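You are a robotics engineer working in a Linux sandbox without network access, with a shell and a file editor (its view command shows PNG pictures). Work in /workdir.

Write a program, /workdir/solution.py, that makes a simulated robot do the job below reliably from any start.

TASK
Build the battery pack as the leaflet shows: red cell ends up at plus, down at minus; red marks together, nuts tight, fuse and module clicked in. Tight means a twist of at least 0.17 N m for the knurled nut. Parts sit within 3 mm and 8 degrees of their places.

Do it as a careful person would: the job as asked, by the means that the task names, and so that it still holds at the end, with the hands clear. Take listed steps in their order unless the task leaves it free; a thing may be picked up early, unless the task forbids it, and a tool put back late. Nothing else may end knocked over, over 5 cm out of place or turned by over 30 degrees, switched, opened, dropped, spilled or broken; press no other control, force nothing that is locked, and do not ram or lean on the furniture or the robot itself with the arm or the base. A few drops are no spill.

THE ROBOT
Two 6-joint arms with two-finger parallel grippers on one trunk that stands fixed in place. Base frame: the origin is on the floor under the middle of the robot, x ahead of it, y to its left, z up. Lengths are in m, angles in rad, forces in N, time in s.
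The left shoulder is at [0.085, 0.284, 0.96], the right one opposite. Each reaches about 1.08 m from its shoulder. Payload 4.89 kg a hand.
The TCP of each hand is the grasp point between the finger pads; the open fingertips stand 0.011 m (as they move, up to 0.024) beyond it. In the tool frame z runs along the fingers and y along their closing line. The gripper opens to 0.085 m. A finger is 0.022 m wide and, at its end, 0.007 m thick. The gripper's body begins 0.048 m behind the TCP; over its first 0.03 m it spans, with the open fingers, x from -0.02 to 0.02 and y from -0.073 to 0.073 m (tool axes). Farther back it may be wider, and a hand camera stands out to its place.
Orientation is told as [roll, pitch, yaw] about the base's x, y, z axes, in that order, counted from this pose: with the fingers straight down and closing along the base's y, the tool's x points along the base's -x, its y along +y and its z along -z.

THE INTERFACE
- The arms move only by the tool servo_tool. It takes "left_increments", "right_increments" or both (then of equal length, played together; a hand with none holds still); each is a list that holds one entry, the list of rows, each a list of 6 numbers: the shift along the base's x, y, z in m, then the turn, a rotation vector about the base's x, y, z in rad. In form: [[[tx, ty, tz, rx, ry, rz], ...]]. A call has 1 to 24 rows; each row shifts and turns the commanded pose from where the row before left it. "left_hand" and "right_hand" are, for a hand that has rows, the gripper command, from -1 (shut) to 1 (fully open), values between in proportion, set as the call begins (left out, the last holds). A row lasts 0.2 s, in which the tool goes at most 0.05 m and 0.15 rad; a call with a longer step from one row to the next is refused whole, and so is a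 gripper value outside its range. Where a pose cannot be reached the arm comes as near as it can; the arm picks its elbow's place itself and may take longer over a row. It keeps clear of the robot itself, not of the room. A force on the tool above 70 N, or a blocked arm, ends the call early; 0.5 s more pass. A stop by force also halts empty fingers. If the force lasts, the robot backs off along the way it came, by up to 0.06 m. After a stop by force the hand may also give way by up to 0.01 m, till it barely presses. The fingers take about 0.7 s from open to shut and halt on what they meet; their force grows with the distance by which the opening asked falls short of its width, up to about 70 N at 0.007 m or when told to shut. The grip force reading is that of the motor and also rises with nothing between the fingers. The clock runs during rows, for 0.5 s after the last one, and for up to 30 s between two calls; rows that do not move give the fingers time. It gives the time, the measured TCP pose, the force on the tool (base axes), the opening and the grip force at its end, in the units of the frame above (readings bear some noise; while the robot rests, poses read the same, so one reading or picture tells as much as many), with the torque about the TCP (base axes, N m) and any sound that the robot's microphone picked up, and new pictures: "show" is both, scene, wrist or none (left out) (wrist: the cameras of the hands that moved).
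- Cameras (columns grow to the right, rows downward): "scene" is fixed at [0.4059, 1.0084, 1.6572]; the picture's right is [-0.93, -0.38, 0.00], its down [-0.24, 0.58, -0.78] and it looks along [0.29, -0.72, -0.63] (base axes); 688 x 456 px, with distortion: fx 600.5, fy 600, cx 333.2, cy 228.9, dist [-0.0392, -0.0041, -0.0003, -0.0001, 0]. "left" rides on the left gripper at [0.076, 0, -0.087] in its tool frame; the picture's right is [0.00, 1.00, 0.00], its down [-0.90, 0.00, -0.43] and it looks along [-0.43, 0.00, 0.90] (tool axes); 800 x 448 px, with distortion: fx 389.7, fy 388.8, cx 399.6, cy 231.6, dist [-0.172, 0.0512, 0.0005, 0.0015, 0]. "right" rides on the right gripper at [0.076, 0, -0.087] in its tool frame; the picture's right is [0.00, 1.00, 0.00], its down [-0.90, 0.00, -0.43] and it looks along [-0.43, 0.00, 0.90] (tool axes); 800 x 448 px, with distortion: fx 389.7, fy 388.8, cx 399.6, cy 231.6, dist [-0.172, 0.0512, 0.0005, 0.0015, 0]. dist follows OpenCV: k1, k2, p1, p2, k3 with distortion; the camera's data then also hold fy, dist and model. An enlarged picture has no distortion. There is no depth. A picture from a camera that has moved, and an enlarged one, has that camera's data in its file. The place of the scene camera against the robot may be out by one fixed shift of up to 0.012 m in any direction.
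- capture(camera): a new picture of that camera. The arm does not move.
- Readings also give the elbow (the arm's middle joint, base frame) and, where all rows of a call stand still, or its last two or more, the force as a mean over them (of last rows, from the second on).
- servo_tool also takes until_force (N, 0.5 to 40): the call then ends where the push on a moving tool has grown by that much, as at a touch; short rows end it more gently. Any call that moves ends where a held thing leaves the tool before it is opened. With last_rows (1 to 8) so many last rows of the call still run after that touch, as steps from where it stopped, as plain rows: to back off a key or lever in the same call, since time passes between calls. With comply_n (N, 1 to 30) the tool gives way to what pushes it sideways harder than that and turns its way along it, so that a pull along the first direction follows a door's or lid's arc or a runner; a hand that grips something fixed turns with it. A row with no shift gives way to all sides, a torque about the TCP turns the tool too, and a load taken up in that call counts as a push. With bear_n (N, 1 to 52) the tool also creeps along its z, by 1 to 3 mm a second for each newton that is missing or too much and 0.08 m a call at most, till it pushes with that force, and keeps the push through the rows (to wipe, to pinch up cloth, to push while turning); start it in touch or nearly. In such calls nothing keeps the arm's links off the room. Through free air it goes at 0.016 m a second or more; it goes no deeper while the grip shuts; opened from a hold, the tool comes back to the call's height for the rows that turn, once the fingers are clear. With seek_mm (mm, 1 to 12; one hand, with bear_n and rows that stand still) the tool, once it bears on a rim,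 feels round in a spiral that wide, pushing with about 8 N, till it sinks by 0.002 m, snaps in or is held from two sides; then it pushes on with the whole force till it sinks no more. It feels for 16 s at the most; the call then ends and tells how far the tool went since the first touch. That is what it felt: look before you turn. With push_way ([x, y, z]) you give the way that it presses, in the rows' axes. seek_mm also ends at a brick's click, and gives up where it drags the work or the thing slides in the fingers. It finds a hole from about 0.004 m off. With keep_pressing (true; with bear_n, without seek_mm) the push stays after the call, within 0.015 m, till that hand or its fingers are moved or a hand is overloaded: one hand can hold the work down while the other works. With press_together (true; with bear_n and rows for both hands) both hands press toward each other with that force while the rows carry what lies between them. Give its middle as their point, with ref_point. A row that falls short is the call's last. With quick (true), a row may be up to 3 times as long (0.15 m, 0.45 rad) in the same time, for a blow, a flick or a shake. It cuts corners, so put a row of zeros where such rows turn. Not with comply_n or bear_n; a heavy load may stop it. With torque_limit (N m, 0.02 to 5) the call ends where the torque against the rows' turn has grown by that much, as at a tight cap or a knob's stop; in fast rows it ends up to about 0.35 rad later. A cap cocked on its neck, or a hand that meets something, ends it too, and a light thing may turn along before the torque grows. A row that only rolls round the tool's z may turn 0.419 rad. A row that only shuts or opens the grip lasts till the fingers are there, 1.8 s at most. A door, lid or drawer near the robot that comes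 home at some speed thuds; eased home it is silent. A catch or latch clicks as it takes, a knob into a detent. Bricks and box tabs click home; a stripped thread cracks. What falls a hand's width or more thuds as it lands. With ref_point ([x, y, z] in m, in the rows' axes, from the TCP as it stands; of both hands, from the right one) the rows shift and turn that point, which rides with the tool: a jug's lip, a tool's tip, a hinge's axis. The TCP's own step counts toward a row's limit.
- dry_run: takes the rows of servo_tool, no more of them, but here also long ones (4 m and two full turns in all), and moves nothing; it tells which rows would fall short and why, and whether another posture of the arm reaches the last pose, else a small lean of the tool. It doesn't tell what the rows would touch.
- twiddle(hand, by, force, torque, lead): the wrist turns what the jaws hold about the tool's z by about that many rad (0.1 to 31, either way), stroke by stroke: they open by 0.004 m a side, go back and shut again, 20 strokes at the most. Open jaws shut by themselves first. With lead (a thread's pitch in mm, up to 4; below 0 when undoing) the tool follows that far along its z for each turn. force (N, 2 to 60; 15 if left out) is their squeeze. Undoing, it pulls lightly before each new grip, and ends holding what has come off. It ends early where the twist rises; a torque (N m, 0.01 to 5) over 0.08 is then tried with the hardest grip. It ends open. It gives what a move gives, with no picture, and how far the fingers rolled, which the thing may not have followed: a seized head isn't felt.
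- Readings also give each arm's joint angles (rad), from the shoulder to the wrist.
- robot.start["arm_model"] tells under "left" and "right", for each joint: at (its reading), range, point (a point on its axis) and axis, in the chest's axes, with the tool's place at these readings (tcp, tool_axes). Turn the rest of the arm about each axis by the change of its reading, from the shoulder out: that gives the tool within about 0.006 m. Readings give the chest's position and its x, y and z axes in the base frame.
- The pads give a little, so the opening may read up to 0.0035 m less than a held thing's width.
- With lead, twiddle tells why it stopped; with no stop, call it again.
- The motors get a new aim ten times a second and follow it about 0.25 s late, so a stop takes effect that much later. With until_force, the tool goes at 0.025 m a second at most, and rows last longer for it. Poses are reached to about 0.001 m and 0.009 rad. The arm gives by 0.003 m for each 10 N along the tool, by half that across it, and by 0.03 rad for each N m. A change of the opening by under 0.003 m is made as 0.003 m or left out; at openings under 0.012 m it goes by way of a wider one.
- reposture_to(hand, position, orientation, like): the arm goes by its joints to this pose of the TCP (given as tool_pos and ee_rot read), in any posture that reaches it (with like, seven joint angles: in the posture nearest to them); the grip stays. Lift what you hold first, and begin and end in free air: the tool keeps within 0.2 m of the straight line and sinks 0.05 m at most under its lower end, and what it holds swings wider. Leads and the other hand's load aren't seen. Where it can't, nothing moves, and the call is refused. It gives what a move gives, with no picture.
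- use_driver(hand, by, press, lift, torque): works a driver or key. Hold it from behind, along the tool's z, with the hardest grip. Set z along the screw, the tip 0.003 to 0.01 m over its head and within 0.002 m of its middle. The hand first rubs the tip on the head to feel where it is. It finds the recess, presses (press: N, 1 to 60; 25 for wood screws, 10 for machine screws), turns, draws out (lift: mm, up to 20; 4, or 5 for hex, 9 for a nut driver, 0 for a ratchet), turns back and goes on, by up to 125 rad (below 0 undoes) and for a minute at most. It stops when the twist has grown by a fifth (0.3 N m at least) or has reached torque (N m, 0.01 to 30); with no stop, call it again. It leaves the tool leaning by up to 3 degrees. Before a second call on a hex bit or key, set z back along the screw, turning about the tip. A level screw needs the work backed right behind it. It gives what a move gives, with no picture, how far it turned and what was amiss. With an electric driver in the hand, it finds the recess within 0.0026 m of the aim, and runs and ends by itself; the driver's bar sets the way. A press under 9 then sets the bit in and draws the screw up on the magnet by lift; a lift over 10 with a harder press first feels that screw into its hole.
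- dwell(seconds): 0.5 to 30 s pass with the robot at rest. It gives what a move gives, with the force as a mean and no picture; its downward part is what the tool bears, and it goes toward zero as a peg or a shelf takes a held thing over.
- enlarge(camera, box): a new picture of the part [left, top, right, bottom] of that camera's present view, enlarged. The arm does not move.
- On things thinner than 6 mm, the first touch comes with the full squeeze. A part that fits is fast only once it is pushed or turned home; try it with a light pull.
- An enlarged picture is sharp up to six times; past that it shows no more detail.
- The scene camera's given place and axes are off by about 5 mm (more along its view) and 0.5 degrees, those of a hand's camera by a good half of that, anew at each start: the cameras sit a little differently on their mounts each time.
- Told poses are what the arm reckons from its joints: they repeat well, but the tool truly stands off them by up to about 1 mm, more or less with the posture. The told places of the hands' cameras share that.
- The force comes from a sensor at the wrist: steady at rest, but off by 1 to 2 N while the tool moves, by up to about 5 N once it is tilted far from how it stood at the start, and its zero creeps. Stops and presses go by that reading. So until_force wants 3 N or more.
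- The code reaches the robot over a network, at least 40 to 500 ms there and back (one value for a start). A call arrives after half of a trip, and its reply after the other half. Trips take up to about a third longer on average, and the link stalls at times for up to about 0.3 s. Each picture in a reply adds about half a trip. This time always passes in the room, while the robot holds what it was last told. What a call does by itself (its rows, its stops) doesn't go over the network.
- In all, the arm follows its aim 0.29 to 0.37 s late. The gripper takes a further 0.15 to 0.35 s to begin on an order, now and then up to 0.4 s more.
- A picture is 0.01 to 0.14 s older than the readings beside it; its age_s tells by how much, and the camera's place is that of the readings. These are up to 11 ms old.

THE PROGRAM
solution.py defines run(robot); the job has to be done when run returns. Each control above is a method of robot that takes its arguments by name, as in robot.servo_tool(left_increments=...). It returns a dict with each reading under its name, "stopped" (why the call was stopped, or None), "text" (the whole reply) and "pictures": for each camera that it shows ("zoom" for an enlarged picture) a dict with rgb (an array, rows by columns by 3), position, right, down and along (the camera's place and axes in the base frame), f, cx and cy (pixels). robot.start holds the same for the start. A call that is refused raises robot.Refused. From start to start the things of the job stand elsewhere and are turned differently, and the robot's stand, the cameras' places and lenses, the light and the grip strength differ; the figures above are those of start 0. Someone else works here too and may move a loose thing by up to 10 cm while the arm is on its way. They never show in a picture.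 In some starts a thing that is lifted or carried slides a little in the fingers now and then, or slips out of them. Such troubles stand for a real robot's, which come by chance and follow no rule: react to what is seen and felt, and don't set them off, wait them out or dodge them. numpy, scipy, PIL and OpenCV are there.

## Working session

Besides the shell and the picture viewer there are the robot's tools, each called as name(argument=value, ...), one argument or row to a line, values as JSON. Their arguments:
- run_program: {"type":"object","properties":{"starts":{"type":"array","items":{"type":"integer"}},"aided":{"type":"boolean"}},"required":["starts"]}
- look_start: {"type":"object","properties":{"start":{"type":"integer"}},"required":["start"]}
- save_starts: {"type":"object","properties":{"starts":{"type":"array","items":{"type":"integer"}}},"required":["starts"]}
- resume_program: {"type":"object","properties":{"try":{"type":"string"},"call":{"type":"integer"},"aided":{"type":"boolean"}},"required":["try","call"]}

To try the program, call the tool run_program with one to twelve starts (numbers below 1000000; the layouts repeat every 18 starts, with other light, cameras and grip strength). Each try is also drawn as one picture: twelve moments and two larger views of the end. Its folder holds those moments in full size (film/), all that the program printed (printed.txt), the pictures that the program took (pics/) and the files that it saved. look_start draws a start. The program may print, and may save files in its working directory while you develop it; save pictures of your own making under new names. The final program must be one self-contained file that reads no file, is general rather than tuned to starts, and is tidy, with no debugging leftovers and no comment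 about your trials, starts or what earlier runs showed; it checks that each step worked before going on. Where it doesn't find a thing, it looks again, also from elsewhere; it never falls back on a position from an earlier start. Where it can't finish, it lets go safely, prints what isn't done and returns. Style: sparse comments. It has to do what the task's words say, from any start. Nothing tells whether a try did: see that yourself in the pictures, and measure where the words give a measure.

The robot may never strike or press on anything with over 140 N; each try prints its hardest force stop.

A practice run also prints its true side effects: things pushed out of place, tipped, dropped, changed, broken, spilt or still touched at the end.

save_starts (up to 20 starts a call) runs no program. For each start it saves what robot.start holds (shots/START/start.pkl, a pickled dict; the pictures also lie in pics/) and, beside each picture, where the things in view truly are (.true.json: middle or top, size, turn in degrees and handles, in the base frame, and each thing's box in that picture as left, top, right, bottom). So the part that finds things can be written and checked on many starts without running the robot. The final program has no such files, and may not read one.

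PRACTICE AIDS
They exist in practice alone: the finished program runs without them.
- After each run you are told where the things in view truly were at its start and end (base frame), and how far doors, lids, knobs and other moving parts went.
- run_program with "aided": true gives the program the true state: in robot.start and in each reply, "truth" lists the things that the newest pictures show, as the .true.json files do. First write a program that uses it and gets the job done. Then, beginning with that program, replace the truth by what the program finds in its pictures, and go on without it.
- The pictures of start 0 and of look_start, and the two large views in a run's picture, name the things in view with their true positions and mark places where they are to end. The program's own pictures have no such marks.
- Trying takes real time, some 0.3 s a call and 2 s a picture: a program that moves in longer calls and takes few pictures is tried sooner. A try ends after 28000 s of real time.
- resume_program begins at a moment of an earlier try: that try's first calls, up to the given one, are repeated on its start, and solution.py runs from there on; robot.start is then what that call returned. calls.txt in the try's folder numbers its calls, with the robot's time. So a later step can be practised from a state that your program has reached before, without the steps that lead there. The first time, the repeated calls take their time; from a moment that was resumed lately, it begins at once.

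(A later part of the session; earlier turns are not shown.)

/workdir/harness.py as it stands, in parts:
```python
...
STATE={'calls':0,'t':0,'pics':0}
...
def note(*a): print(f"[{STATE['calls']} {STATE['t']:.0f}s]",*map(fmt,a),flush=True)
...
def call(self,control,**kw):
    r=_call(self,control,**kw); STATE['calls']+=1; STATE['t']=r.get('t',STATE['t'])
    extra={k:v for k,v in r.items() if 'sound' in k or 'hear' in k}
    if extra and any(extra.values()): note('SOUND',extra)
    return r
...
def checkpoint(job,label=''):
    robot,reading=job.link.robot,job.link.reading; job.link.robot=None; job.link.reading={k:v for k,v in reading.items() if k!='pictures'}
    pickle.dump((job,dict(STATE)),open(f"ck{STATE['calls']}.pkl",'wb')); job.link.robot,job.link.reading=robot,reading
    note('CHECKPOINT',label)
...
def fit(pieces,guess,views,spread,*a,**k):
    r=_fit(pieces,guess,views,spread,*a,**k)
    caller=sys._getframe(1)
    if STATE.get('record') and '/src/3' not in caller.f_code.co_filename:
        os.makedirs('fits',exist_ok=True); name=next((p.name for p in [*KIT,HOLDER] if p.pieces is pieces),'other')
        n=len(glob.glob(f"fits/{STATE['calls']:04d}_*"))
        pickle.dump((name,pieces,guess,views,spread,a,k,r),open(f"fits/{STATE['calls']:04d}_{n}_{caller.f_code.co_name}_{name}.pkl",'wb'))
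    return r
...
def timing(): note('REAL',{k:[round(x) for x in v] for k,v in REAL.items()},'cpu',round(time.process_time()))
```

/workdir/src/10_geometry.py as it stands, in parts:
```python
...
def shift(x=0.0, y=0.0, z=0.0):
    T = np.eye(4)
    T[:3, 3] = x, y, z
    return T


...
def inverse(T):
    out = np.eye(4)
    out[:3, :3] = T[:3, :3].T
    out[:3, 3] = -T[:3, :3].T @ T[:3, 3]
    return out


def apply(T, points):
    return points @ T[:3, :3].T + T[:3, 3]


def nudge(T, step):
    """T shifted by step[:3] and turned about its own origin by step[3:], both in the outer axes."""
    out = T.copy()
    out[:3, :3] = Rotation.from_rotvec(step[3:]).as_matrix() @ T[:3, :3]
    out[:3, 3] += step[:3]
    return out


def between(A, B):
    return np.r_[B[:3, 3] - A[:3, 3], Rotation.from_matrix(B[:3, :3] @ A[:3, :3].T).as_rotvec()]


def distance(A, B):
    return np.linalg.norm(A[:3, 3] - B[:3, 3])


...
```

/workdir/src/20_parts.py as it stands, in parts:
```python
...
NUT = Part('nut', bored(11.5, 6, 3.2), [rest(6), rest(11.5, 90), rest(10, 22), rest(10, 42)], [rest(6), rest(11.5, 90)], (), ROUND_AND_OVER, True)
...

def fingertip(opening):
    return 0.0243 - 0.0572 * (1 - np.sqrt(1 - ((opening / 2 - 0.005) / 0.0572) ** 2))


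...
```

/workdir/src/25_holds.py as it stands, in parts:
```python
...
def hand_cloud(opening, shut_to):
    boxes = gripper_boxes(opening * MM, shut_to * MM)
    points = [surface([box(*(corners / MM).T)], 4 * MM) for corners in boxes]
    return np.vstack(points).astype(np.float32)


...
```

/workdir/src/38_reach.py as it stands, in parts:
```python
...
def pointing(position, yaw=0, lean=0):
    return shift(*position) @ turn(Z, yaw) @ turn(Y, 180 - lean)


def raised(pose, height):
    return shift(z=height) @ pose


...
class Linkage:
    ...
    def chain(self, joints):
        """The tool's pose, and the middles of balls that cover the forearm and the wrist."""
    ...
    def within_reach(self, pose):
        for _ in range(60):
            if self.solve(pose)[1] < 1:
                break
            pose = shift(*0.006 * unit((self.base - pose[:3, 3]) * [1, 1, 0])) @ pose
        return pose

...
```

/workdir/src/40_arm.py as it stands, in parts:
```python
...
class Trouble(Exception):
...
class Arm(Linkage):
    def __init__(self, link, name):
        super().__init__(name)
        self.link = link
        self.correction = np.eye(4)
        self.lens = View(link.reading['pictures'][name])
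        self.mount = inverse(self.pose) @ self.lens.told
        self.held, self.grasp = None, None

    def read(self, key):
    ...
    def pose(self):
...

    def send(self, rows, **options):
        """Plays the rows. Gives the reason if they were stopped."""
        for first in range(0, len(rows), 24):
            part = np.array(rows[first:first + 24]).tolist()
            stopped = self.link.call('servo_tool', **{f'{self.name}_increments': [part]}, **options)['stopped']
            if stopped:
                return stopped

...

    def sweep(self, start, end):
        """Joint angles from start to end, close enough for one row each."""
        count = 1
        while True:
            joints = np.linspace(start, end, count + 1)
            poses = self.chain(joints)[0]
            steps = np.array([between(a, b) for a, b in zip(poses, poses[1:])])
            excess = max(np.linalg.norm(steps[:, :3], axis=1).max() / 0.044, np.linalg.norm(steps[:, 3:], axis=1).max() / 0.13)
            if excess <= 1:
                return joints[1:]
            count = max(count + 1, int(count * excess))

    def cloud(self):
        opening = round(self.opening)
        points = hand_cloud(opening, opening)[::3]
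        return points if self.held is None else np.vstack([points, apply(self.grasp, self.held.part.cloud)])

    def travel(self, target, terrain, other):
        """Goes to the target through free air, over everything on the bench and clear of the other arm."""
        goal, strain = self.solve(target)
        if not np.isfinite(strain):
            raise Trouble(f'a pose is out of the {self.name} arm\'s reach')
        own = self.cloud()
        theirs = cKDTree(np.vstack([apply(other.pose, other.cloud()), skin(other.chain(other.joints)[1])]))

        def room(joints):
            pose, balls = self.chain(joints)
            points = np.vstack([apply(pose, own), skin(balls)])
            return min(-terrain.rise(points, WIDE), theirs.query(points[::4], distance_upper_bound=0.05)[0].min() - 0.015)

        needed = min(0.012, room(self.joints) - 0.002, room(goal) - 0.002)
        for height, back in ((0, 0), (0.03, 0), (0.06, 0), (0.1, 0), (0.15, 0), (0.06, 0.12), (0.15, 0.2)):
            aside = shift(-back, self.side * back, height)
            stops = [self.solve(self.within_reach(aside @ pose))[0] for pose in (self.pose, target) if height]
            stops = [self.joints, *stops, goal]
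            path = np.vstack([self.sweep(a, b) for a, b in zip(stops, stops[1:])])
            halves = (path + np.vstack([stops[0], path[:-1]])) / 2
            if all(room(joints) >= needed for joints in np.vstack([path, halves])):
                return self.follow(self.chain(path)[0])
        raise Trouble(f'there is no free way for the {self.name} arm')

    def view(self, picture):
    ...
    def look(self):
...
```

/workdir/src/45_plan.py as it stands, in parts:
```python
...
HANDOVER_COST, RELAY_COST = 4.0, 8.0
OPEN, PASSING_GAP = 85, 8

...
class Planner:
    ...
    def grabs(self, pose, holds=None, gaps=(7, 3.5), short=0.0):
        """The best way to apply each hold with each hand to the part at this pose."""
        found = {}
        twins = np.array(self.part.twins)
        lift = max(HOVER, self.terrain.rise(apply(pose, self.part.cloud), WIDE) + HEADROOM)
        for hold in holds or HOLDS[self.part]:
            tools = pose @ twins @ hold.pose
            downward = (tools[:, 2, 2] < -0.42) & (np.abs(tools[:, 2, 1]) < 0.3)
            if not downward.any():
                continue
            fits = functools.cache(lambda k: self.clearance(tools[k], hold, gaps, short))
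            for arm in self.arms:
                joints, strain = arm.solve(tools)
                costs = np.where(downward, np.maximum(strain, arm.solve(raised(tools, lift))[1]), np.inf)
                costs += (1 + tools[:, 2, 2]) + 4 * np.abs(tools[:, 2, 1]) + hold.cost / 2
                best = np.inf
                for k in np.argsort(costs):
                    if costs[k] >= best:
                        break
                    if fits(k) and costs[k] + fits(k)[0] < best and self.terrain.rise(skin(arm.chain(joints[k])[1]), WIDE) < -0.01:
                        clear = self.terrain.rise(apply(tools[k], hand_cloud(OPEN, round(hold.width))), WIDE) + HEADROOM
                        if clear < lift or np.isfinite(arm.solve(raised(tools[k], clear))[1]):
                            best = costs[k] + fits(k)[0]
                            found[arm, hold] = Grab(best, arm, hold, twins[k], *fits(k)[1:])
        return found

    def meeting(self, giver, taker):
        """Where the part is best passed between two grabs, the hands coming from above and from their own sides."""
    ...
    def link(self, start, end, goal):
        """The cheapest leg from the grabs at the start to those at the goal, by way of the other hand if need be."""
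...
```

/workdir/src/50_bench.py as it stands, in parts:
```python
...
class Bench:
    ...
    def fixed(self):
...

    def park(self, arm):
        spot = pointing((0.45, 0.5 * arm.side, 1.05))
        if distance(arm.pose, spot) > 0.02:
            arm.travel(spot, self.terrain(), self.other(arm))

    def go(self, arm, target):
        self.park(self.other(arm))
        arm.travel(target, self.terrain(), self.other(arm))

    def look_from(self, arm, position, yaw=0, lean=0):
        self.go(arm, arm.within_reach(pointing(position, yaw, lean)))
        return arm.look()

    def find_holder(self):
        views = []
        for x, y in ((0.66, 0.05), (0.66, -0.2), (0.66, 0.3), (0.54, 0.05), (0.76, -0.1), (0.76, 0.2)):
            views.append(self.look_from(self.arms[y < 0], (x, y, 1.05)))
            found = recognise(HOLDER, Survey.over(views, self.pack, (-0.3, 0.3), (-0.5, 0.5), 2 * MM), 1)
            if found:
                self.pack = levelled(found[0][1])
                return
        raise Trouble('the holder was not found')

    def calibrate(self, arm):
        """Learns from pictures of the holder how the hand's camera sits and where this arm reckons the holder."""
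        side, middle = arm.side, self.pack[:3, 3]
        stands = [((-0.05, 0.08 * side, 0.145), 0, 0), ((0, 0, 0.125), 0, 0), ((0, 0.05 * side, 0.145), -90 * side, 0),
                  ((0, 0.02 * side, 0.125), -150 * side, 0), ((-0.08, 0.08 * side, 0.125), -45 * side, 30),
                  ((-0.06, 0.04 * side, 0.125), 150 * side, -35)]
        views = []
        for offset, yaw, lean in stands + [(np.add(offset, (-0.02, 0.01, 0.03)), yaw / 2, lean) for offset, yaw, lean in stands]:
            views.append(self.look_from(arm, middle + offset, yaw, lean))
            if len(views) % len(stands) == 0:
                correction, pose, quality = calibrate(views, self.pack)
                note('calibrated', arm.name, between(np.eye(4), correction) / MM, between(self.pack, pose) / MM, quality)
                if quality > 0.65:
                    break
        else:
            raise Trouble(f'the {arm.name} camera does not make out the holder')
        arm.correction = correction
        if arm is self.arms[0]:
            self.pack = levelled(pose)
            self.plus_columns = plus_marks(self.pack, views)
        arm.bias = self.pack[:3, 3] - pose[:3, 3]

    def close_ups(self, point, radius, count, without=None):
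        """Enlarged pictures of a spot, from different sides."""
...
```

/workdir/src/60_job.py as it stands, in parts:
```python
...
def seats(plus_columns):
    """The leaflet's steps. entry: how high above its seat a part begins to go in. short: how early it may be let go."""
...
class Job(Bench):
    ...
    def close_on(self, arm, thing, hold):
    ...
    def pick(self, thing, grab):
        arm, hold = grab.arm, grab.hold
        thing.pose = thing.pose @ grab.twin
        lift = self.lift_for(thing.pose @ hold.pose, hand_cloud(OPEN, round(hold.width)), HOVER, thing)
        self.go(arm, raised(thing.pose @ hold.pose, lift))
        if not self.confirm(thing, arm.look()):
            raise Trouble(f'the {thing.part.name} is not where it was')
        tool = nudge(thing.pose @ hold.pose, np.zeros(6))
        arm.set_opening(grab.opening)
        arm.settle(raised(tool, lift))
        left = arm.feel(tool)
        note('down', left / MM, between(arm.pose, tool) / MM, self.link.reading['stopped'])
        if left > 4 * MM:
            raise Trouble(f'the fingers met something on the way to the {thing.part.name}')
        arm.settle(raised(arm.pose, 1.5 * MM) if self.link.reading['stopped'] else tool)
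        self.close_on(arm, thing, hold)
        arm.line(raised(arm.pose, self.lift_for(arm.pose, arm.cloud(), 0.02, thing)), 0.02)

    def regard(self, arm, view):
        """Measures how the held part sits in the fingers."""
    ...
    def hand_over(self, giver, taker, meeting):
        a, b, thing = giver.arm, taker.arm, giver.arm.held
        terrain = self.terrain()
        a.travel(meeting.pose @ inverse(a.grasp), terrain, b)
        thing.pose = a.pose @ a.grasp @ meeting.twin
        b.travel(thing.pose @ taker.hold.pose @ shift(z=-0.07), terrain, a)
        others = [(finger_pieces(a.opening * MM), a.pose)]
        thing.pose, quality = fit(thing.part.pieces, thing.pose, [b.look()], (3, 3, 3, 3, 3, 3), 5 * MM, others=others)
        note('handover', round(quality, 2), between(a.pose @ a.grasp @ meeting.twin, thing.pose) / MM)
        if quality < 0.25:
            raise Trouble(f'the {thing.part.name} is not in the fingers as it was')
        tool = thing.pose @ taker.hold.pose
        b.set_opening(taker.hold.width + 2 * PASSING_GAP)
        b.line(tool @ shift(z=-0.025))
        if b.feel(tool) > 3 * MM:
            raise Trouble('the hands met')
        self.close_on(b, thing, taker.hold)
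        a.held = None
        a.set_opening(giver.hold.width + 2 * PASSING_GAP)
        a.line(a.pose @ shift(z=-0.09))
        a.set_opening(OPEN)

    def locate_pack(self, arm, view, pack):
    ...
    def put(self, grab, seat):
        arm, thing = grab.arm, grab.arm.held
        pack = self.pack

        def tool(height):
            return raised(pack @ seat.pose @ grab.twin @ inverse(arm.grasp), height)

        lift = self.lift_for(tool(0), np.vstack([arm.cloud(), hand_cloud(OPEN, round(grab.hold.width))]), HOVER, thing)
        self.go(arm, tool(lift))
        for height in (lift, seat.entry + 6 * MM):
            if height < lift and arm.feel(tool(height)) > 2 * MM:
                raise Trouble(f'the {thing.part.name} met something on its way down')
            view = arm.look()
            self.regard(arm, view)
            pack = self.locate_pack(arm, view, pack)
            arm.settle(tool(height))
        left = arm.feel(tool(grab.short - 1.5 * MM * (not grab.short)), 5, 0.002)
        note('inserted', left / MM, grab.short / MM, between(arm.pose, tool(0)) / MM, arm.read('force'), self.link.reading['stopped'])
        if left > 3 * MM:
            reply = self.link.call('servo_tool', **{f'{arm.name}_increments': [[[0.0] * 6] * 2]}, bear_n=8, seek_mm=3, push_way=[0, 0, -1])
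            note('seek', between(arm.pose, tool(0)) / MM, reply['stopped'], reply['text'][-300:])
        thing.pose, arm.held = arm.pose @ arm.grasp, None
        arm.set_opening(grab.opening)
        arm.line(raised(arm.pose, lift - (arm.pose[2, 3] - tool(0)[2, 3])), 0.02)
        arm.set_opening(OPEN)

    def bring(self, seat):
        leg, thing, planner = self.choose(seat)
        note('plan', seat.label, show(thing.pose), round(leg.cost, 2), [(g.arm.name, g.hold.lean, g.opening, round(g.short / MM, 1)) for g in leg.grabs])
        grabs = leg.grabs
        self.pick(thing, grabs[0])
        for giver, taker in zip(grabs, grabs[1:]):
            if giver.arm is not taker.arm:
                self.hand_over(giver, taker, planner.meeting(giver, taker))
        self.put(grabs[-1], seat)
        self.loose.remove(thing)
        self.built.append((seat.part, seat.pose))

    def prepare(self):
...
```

resume_program(
  try="007_start1",
  call=105,
)

```text
start 1: the program ran to its end; ended at 238 s after 38 calls; force stops 0; side effects: none; picture: runs/010_start1/film.png
truly, at the start (base frame, m): battery cell middle [0.65, 0.29, 0.785], turned -115.0 degrees; battery cell middle [0.65, 0.235, 0.785], turned -90.0 degrees; battery cell middle [0.65, 0.18, 0.785], turned -65.0 degrees; battery cell middle [0.661, 0.101, 0.785], turned 94.0 degrees; battery cell middle [0.69, 0.318, 0.785], turned 18.0 degrees; battery cell middle [0.742, 0.233, 0.785], turned 113.0 degrees; battery cell middle [0.698, 0.154, 0.785], turned 18.0 degrees; battery cell middle [0.701, 0.052, 0.785], turned -103.0 degrees; nylon sleeve middle [0.718, 0.104, 0.763], turned -92.0 degrees; side guard middle [0.861, -0.195, 0.788], turned -90.0 degrees; nylon sleeve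 middle [0.613, 0.311, 0.763], turned 61.0 degrees; side guard middle [0.861, -0.325, 0.788], turned -90.0 degrees; cell spacer middle [0.785, -0.26, 0.768], turned -90.0 degrees; contact plate middle [0.668, -0.26, 0.768], turned -90.0 degrees; knurled nut middle [0.659, 0.051, 0.756], turned -125.0 degrees; knurled nut middle [0.607, 0.226, 0.756], turned 121.0 degrees
truly, at the end (base frame, m): battery cell middle [0.758, -0.043, 0.789], turned -145.0 degrees; battery cell middle [0.65, 0.235, 0.785], turned -90.0 degrees; battery cell middle [0.65, 0.18, 0.785], turned -65.0 degrees; battery cell middle [0.802, -0.043, 0.789], turned 79.0 degrees; battery cell middle [0.742, 0.233, 0.785], turned 113.0 degrees; battery cell middle [0.698, 0.154, 0.785], turned 18.0 degrees; battery cell middle [0.701, 0.052, 0.785], turned -103.0 degrees; nylon sleeve middle [0.718, 0.104, 0.763], turned -92.0 degrees; side guard middle [0.861, -0.195, 0.788], turned -90.0 degrees; nylon sleeve middle [0.613, 0.311, 0.763], turned 61.0 degrees; side guard middle [0.861, -0.325, 0.788], turned -90.0 degrees; cell spacer middle [0.785, -0.26, 0.768], turned -90.0 degrees; contact plate middle [0.668, -0.26, 0.768], turned -90.0 degrees; knurled nut middle [0.659, 0.051, 0.756], turned -125.0 degrees; knurled nut middle [0.607, 0.226, 0.756], turned 121.0 degrees; balance module middle [0.675, -0.033, 0.756], turned 83.0 degrees
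 0. 0. 0.] seen [-0.   -0.01  0.01  1.75 -1.06  0.07] [ 277.7  623.2  530.  1144.7 1025.4  -65.8]
cmd [0.5 0.  0. ] told [0. 0. 0. 0. 0. 0.] seen [-0.   -0.    0.    1.73 -1.01  0.06] [ 277.7  623.2  530.  1144.7 1025.4  -65.8]
cmd [0.75 0.   0.  ] told [0. 0. 0. 0. 0. 0.] seen [-0.01  0.    0.01  1.63 -1.03 -0.01] [ 277.7  623.2  530.  1144.7 1025.4  -65.8]
cmd [1. 0. 0.] told [ 0.7   0.6  -0.1  -1.73  1.01  0.03] seen [ 0.84  0.3   0.08 -0.09 -0.39  0.11] [ 276.4  624.5  529.3 1143.4 1025.4  -67.1]
cmd [1.25 0.   0.  ] told [ 0.5   0.4   0.   -1.73  1.01  0.03] seen [ 0.71  0.13  0.17  0.01 -0.32  0.25] [ 276.4  624.5  529.3 1143.4 1025.4  -67.1]
cmd [1.5 0.  0. ] told [0.5 0.4 0.  0.  0.  0. ] seen [ 0.71  0.13  0.16  1.56 -1.26  0.23] [ 276.4  624.5  529.3 1143.4 1025.4  -67.1]
cmd [1.25 0.   0.  ] told [ 0.5   0.4   0.   -1.73  1.01  0.03] seen [ 0.71  0.14  0.16 -0.07 -0.33  0.18] [ 276.4  624.5  529.3 1143.4 1025.4  -67.1]
cmd [1. 0. 0.] told [ 0.5   0.4   0.   -1.73  1.01  0.03] seen [ 0.71  0.16  0.16 -0.23 -0.32  0.19] [ 276.4  624.5  529.3 1143.4 1025.4  -67.1]
cmd [0.75 0.   0.  ] told [0.5 0.4 0.  0.  0.  0. ] seen [ 0.72  0.13  0.17  1.56 -1.28  0.25] [ 276.4  624.5  529.3 1143.4 1025.4  -67.1]
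cmd [0.5 0.  0. ] told [ 0.5   0.4   0.   -1.73  1.01  0.03] seen [ 0.71  0.14  0.17 -0.13 -0.34  0.2 ] [ 276.4  624.5  529.3 1143.4 1025.4  -67.1]
cmd [0.5  0.25 0.  ] told [0.5 0.4 0.  0.  0.  0. ] seen [ 0.71  0.14  0.17  1.56 -1.24  0.18] [ 276.4  624.5  529.3 1143.4 1025.4  -67.1]
cmd [0.5 0.5 0. ] told [ 0.5   0.4   0.   -1.73  1.01  0.03] seen [ 0.71  0.14  0.17 -0.08 -0.34  0.22] [ 276.4  624.5  529.3 1143.4 1025.4  -67.1]
cmd [0.5  0.75 0.  ] told [0.5 0.4 0.  0.  0.  0. ] seen [ 0.7   0.14  0.16  1.51 -1.29  0.18] [ 276.4  624.5  529.3 1143.4 1025.4  -67.1]
cmd [0.5 1.  0. ] told [ 0.2   1.1   0.2  -2.23  0.14  0.03] seen [ 0.27  0.97  0.28 -0.67 -0.99  0.07] [ 276.4  622.6  532.6 1146.  1025.4  -67.1]
cmd [0.5  1.25 0.  ] told [0.1 1.  0.2 0.  0.  0. ] seen [ 0.15  0.83  0.25  1.7  -1.24  0.16] [ 276.4  622.6  532.6 1146.  1025.4  -67.1]
cmd [0.5 1.  0. ] told [0.1 1.  0.2 0.  0.  0. ] seen [ 0.15  0.82  0.26  1.81 -1.09  0.23] [ 276.4  622.6  532.6 1146.  1025.4  -67.1]
cmd [0.5  0.75 0.  ] told [0.1 1.  0.2 0.  0.  0. ] seen [ 0.16  0.82  0.25  1.81 -1.04  0.24] [ 276.4  622.6  532.6 1146.  1025.4  -67.1]
cmd [0.5 0.5 0. ] told [0.5 0.3 0.1 0.  0.  0. ] seen [ 0.63  0.25  0.1   1.79 -1.28  0.05] [ 276.4  624.5  529.3 1143.4 1025.4  -67.1]
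```

```bash
cd /workdir
python3 - <<'E'
s=open('src/40_arm.py').read()
s=s.replace("        self.held, self.grasp = None, None\n","        self.aim = self.pose\n        self.held, self.grasp = None, None\n")
a=s.index("    def send(self"); b=s.index("    def sweep(self")
s=s[:a]+'''    def play(self, poses, opening=None, **options):
        """Steers the commanded pose through these poses. Gives the reason if that was stopped."""
        if opening is not None:
            options[f'{self.name}_hand'] = float(np.clip(opening / 42.5 - 1, -1, 1))
        for first in range(0, len(poses), 24):
            stretch = [self.aim, *poses[first:first + 24]]
            rows = [between(a, b).round(6).tolist() for a, b in zip(stretch, stretch[1:])]
            stopped = self.link.call('servo_tool', **{f'{self.name}_increments': [rows]}, **options)['stopped']
            # Readings scatter round the commanded pose, so they only nudge its estimate.
            miss = between(stretch[-1], self.pose)
            self.aim = self.pose if stopped or np.linalg.norm(miss[:3]) > 1.5 * MM else nudge(stretch[-1], 0.3 * miss)
            if stopped:
                return stopped

    def follow(self, poses, opening=None):
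        stopped = self.play([*poses, poses[-1]], opening)
        if stopped:
            raise Trouble(f'the {self.name} arm was stopped: {stopped}')
        if distance(self.pose, poses[-1]) > 0.01:
            raise Trouble(f'the {self.name} arm fell short')

    def stretch(self, target, step):
        way = between(self.aim, target)
        count = int(max(np.linalg.norm(way[:3]) / step, np.linalg.norm(way[3:]) / (3 * step))) + 1
        return [nudge(self.aim, way * k / count) for k in range(1, count + 1)]

    def line(self, target, step=0.03):
        self.follow(self.stretch(target, step))

    def settle(self, target):
        """The arm ignores very small steps, so it takes up the last bit with a hop."""
        for _ in range(2):
            miss = between(self.pose, target)
            if np.linalg.norm(miss[:2]) < 0.3 * MM and np.linalg.norm(miss[3:]) < 0.006:
                break
            self.aim = self.pose
            self.follow([raised(target, 3 * MM), target])

    def feel(self, target, force=4.0, opening=None, step=0.005):
        """Goes straight toward the target. True if it touched something on the way."""
        return bool(self.play(self.stretch(target, step), opening, until_force=force))

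    def set_opening(self, width):
        self.play([self.aim], width)

    def push(self, force, **options):
        reply = self.link.call('servo_tool', **{f'{self.name}_increments': [[[0.0] * 6] * 2]}, bear_n=force, push_way=[0, 0, -1], **options)
        self.aim = self.pose
        return reply

'''+s[b:]
s=s.replace('''        opening = round(self.opening)
        points = hand_cloud(opening, opening)[::3]
        return points if self.held is None else np.vstack([points, apply(self.grasp, self.held.part.cloud)])
''','''        opening = max(round(self.opening), 0)
        if self.held is None:
            return hand_cloud(OPEN, min(opening, OPEN))[::3]
        return np.vstack([hand_cloud(opening, opening)[::3], apply(self.grasp, self.held.part.cloud)])
''')
s=s.replace('''    def travel(self, target, terrain, other):
        """Goes to the target through free air, over everything on the bench and clear of the other arm."""
''','''    def route(self, target, terrain, other, berth=0.015):
        """Poses that lead to the target over everything on the bench and clear of the other arm, if there are any."""
''')
s=s.replace("distance_upper_bound=0.05)[0].min() - 0.015)","distance_upper_bound=berth + 0.02)[0].min() - berth)")
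s=s.replace("        needed = min(0.012, room(self.joints) - 0.002, room(goal) - 0.002)\n","        needed = min(0.008, room(self.joints) - 0.002)\n")
s=s.replace('''                return self.follow(self.chain(path)[0])
        raise Trouble(f'there is no free way for the {self.name} arm')
''','''                return self.chain(path)[0]

    def travel(self, poses):
        if poses is None:
            raise Trouble(f'there is no free way for the {self.name} arm')
        self.follow(poses, OPEN if self.held is None else None)
''')
s=s.replace("np.linalg.norm(steps[:, :3], axis=1).max() / 0.044, np.linalg.norm(steps[:, 3:], axis=1).max() / 0.13)","np.linalg.norm(steps[:, :3], axis=1).max() / 0.046, np.linalg.norm(steps[:, 3:], axis=1).max() / 0.138)")
open('src/40_arm.py','w').write(s)

s=open('src/45_plan.py').read()
s=s.replace("OPEN, PASSING_GAP = 85, 8","PASSING_GAP = 8")
s=s.replace("costs += (1 + tools[:, 2, 2]) + 4 * np.abs(tools[:, 2, 1]) + hold.cost / 2","costs += (1 + tools[:, 2, 2]) + 4 * np.abs(tools[:, 2, 1]) + hold.cost / 2")
open('src/45_plan.py','w').write(s)
s=open('src/20_parts.py').read()
s=s.replace("def fingertip(opening):","OPEN = 85\n\n\ndef fingertip(opening):")
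open('src/20_parts.py','w').write(s)

s=open('src/50_bench.py').read()
a=s.index("    def park(self"); b=s.index("    def find_holder")
s=s[:a]+'''    def park(self, arm):
        spot = pointing((0.48, 0.46 * arm.side, 1.03))
        if distance(arm.pose, spot) > 0.02:
            arm.travel(arm.route(spot, self.terrain(), self.other(arm)))

    def go(self, arm, target):
        other, terrain = self.other(arm), self.terrain()
        crowded = arm.side * (target[1, 3] - other.pose[1, 3]) < 0.22 or distance(arm.pose, other.pose) < 0.2
        poses = None if crowded else arm.route(target, terrain, other, 0.06)
        if poses is None:
            self.park(other)
            poses = arm.route(target, terrain, other)
        arm.travel(poses)

    def look_from(self, arm, position, yaw=0, lean=0):
        self.park(self.other(arm))
        self.go(arm, arm.within_reach(pointing(position, yaw, lean)))
        return arm.look()

'''+s[b:]
s=s.replace("        arm.bias = self.pack[:3, 3] - pose[:3, 3]\n","        arm.bias = self.pack[:3, 3] - pose[:3, 3]\n        arm.aim = shift(*arm.bias) @ arm.aim\n")
open('src/50_bench.py','w').write(s)

s=open('src/60_job.py').read()
a=s.index("        tool = nudge(thing.pose @ hold.pose"); b=s.index("        self.close_on(arm, thing, hold)")
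s=s[:a]+'''        tool = thing.pose @ hold.pose
        arm.follow([raised(tool, lift)] * 2, grab.opening)
        if arm.feel(tool):
            note('touched', between(arm.pose, tool) / MM)
            if distance(arm.pose, tool) > 4 * MM:
                raise Trouble(f'the fingers met something on the way to the {thing.part.name}')
            arm.line(raised(arm.pose, 1.5 * MM))
'''+s[b:]
s=s.replace("a.travel(meeting.pose @ inverse(a.grasp), terrain, b)","if distance(a.pose, b.pose) > 0.2 and b.side * (b.pose - meeting.pose)[1, 3] < 0.22:\n            self.park(b)\n        a.travel(a.route(meeting.pose @ inverse(a.grasp), terrain, b))")
s=s.replace("b.travel(thing.pose @ taker.hold.pose @ shift(z=-0.07), terrain, a)","b.travel(b.route(thing.pose @ taker.hold.pose @ shift(z=-0.06), terrain, a))")
s=s.replace('''        b.set_opening(taker.hold.width + 2 * PASSING_GAP)
        b.line(tool @ shift(z=-0.025))
        if b.feel(tool) > 3 * MM:
''','''        b.follow([tool @ shift(z=-0.06)] * 2, taker.hold.width + 2 * PASSING_GAP)
        if b.feel(tool) and distance(b.pose, tool) > 3 * MM:
''')
s=s.replace("        a.line(a.pose @ shift(z=-0.09))\n        a.set_opening(OPEN)\n","        a.line(a.pose @ shift(z=-0.08))\n")
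a=s.index("        for height in (lift, seat.entry"); b=s.index("    def bring(self")
s=s[:a]+'''        for height in (lift, seat.entry + 5 * MM):
            if height < lift and arm.feel(tool(height)):
                raise Trouble(f'the {thing.part.name} met something on its way down')
            view = arm.look()
            self.regard(arm, view)
            pack = self.locate_pack(arm, view, pack)
            arm.settle(tool(height))
        note('aligned', between(arm.pose, tool(height)) / MM)
        touched = arm.feel(tool(grab.short - 2 * MM * (not grab.short)), 5, step=0.004)
        note('inserted', touched, grab.short / MM, between(tool(0), arm.pose) / MM, arm.read('force'), arm.read('torque') * 10)
        if between(tool(grab.short), arm.pose)[2] > 3 * MM and between(tool(seat.entry), arm.pose)[2] > -3 * MM:
            reply = arm.push(8, seek_mm=3)
            note('seek', between(tool(0), arm.pose) / MM, reply['stopped'], reply['text'][-330:-120])
        if thing.part is NUT:
            return
        thing.pose, arm.held = arm.pose @ arm.grasp, None
        arm.set_opening(grab.opening)
        arm.line(tool(lift), 0.02)
        view = arm.look()
        note('after', fit(thing.part.pieces, pack @ seat.pose, [view], (1, 1, 3, 2, 2, 2), 3 * MM, others=self.fixed())[1])

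'''+s[b:]
open('src/60_job.py','w').write(s)
E
cat > solution.py <<'E'
import sys; sys.path.insert(0,'/workdir')
from harness import *
def run(robot):
    STATE['record']=True
    job=Job(robot)
    try:
        job.prepare(); checkpoint(job)
        for seat in seats(job.plus_columns)[:14]:
            job.bring(seat); checkpoint(job)
    finally: timing()
E
```

```text
(no output)
```

run_program(
  starts=[1],
)

```text
start 1: the program crashed; ended at 292 s after 136 calls; force stops 0; side effects: pack cell2 is still touched; picture: runs/011_start1/film.png
truly, at the start (base frame, m): battery cell middle [0.65, 0.29, 0.785], turned -115.0 degrees; battery cell middle [0.65, 0.235, 0.785], turned -90.0 degrees; battery cell middle [0.65, 0.18, 0.785], turned -65.0 degrees; battery cell middle [0.661, 0.101, 0.785], turned 94.0 degrees; battery cell middle [0.69, 0.318, 0.785], turned 18.0 degrees; battery cell middle [0.742, 0.233, 0.785], turned 113.0 degrees; battery cell middle [0.698, 0.154, 0.785], turned 18.0 degrees; battery cell middle [0.701, 0.052, 0.785], turned -103.0 degrees; nylon sleeve middle [0.718, 0.104, 0.763], turned -92.0 degrees; side guard middle [0.861, -0.195, 0.788], turned -90.0 degrees; nylon sleeve middle [0.613, 0.311, 0.763], turned 61.0 degrees; side guard middle [0.861, -0.325, 0.788], turned -90.0 degrees; cell spacer middle [0.785, -0.26, 0.768], turned -90.0 degrees; contact plate middle [0.668, -0.26, 0.768], turned -90.0 degrees; knurled nut middle [0.659, 0.051, 0.756], turned -125.0 degrees; knurled nut middle [0.607, 0.226, 0.756], turned 121.0 degrees
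truly, at the end (base frame, m): battery cell middle [0.65, 0.29, 0.785], turned -115.0 degrees; battery cell middle [0.65, 0.235, 0.785], turned -90.0 degrees; battery cell middle [0.802, -0.043, 0.818], turned -20.0 degrees; battery cell middle [0.802, -0.068, 0.789], turned 136.0 degrees; battery cell middle [0.69, 0.318, 0.785], turned 18.0 degrees; battery cell middle [0.742, 0.233, 0.785], turned 113.0 degrees; battery cell middle [0.698, 0.154, 0.785], turned 18.0 degrees; battery cell middle [0.759, -0.069, 0.789], turned -33.0 degrees; nylon sleeve middle [0.718, 0.104, 0.763], turned -92.0 degrees; side guard middle [0.861, -0.195, 0.788], turned -90.0 degrees; nylon sleeve middle [0.613, 0.311, 0.763], turned 61.0 degrees; side guard middle [0.861, -0.325, 0.788], turned -90.0 degrees; cell spacer middle [0.785, -0.26, 0.768], turned -90.0 degrees; contact plate middle [0.668, -0.26, 0.768], turned -90.0 degrees; knurled nut middle [0.659, 0.051, 0.756], turned -125.0 degrees; knurled nut middle [0.607, 0.226, 0.756], turned 121.0 degrees
.0, 1.0, 0.0], [0.0, 0.0, 1.0]]
stopp
[88 187s] after 0.89
[88 187s] CHECKPOINT 
[88 187s] plan cell at x -22, y -39 0.7010,0.0529,0.7843/0/0 6.20 ((right 0 35 0.00) (left 90 0 0.00) (right 0 27 0.00))
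[90 191s] confirm cell 0.88 [ 0.1 -0.   0.  -1.7 -2.7 -0.1]
[93 198s] closed 21.30 62.4 [ 0.6 -0.2  0.1]
[97 208s] handover 0.71 [-0.8 -0.6  0.1 10.7 -5.5 -6.7]
[100 216s] closed 21.30 63.1 [-1.   0.7  0.5]
[105 231s] handover 0.79 [-0.3 -0.6 -1.4 14.8  0.1  0.8]
[108 239s] closed 21.30 63.5 [ 2.1 -1.4 -0.7]
[113 250s] in hand 0.81 [0.6 0.4 0.8 4.8 0.3 0.1]
[113 250s] pack 0.84 [-0.1  0.6  0.1 -0.  -0.  -0. ]
[117 255s] in hand 0.77 [-0.  -0.   0.2  0.9 -0.3  0.1]
[117 255s] pack 0.86 [ 0.1  0.7  0.2  0.  -0.  -0.1]
[119 259s] aligned [-0.  -0.5  0.4 -3.7  5.4  4.7]
[120 260s] inserted True 0.00 [-0.2  0.3 22.8  2.8 -5.7 -4.7] [ 0.1 -0.5  0.3] [0.1 1.5 0.1]
[121 264s] seek [ -0.8  -0.6   0.9   2.4 -12.   -4.7] stopped in row 2 (right hand): it sank and bears again, or is held from two sides; the commanded pose is now the measured one  tool's z of: [2.967, -2.967]
the right tool went since the first touch: [-0.0003, -0.0009, -0.0219]
chest position: [0.0001, -0.0001, 0.96]
chest axes: [[1.0, 0.0, 0.0], [0.0, 1.0, 0.0], [0.0, 0.0, 1.0]]
stopp
[124 267s] after 0.88
[124 267s] CHECKPOINT 
[124 267s] plan cell at x 22, y -13 0.6499,0.1811,0.7844/0/0 0.33 ((right 0 35 0.00) (right 0 27 0.00))
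[126 273s] confirm cell 0.80 [ 0.7  0.2  0.1 -1.5 -0.3 -0.7]
[129 280s] closed 21.30 63.1 [ 0.1 -0.3  0.5]
[132 285s] in hand 0.42 [-0.7  0.1 -0.5 -0.8 -5.3 -0. ]
[132 285s] pack 0.85 [ 0.4  0.3  0.1  0.  -0.  -0. ]
[136 292s] in hand 0.18 [ 0.   0.1  0.1  0.1  0.4 -0. ]
[136 292s] REAL {'servo_tool': [98, 226, 292], 'capture': [38, 29, 0]} cpu 21
Traceback (most recent call last):
  File "solution.py", line 9, in run
    job.bring(seat); checkpoint(job)
    ~~~~~~~~~^^^^^^
  File "/workdir/src/60_job.py", line 142, in bring
    self.put(grabs[-1], seat)
    ~~~~~~~~^^^^^^^^^^^^^^^^^
  File "/workdir/src/60_job.py", line 117, in put
    self.regard(arm, view)
    ~~~~~~~~~~~^^^^^^^^^^^
  File "/workdir/src/60_job.py", line 73, in regard
    raise Trouble(f'the {part.name} is not in the fingers as it was')
harness.Trouble: the cell is not in the fingers as it was
```

```bash
cd /workdir && wc -l src/*.py && cat solution.py harness.py
```

```text
  131 src/10_geometry.py
  147 src/20_parts.py
   55 src/25_holds.py
  171 src/30_vision.py
  253 src/35_find.py
  112 src/38_reach.py
  161 src/40_arm.py
  145 src/45_plan.py
  157 src/50_bench.py
  153 src/60_job.py
 1485 total
import sys; sys.path.insert(0,'/workdir')
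from harness import *
def run(robot):
    STATE['record']=True
    job=Job(robot)
    try:
        job.prepare(); checkpoint(job)
        for seat in seats(job.plus_columns)[:14]:
            job.bring(seat); checkpoint(job)
    finally: timing()
"""dev only: loads src, gives note/show, checkpoints"""
import glob, pickle, copyreg, time, sys, os, traceback
import numpy as np
for f in sorted(glob.glob('/workdir/src/[0-9]*.py')): exec(compile(open(f).read(), f, 'exec'))
np.set_printoptions(precision=1,suppress=True,linewidth=250)
STATE={'calls':0,'t':0,'pics':0}
def fmt(x):
    if isinstance(x,(float,np.floating)): return f'{x:.2f}'
    if isinstance(x,(list,tuple)): return '('+' '.join(map(fmt,x))+')'
    return str(x)
def note(*a): print(f"[{STATE['calls']} {STATE['t']:.0f}s]",*map(fmt,a),flush=True)
def show(p): return '%.4f,%.4f,%.4f/%.0f/%.0f'%(*p[:3,3],angle(p[:3,2],Z),heading(p[:3,2] if abs(p[2,2])<.95 else p[:3,0]))
PARTS={p.name:p for p in KIT}
def part_named(n): return PARTS[n]
copyreg.pickle(Part,lambda p:(part_named,(p.name,)))
_call=Link.call
def call(self,control,**kw):
    r=_call(self,control,**kw); STATE['calls']+=1; STATE['t']=r.get('t',STATE['t'])
    extra={k:v for k,v in r.items() if 'sound' in k or 'hear' in k}
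    if extra and any(extra.values()): note('SOUND',extra)
    return r
Link.call=call
def checkpoint(job,label=''):
    robot,reading=job.link.robot,job.link.reading; job.link.robot=None; job.link.reading={k:v for k,v in reading.items() if k!='pictures'}
    pickle.dump((job,dict(STATE)),open(f"ck{STATE['calls']}.pkl",'wb')); job.link.robot,job.link.reading=robot,reading
    note('CHECKPOINT',label)
def restore(robot,path):
    job,st=pickle.load(open(path,'rb')); STATE.update(st); job.link.robot=robot
    if robot: job.link.reading.update(robot.start)
    return job

def _view_state(v): return {k:x for k,x in v.__dict__.items() if k not in('smooth','maps')}
def _view_set(v,d): v.__dict__.update(d); v.smooth=cv2.GaussianBlur(v.rgb.astype(np.float32),(0,0),0.8); v.maps={}
View.__getstate__=_view_state; View.__setstate__=_view_set
_fit=fit
def fit(pieces,guess,views,spread,*a,**k):
    r=_fit(pieces,guess,views,spread,*a,**k)
    caller=sys._getframe(1)
    if STATE.get('record') and '/src/3' not in caller.f_code.co_filename:
        os.makedirs('fits',exist_ok=True); name=next((p.name for p in [*KIT,HOLDER] if p.pieces is pieces),'other')
        n=len(glob.glob(f"fits/{STATE['calls']:04d}_*"))
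        pickle.dump((name,pieces,guess,views,spread,a,k,r),open(f"fits/{STATE['calls']:04d}_{n}_{caller.f_code.co_name}_{name}.pkl",'wb'))
    return r
REAL={}
_call2=Link.call
def call2(self,control,**kw):
    t=time.time(); t0=STATE['t']; r=_call2(self,control,**kw); e=REAL.setdefault(control,[0,0,0]); e[0]+=1; e[1]+=time.time()-t; e[2]+=STATE['t']-t0; return r
Link.call=call2
def timing(): note('REAL',{k:[round(x) for x in v] for k,v in REAL.items()},'cpu',round(time.process_time()))
```

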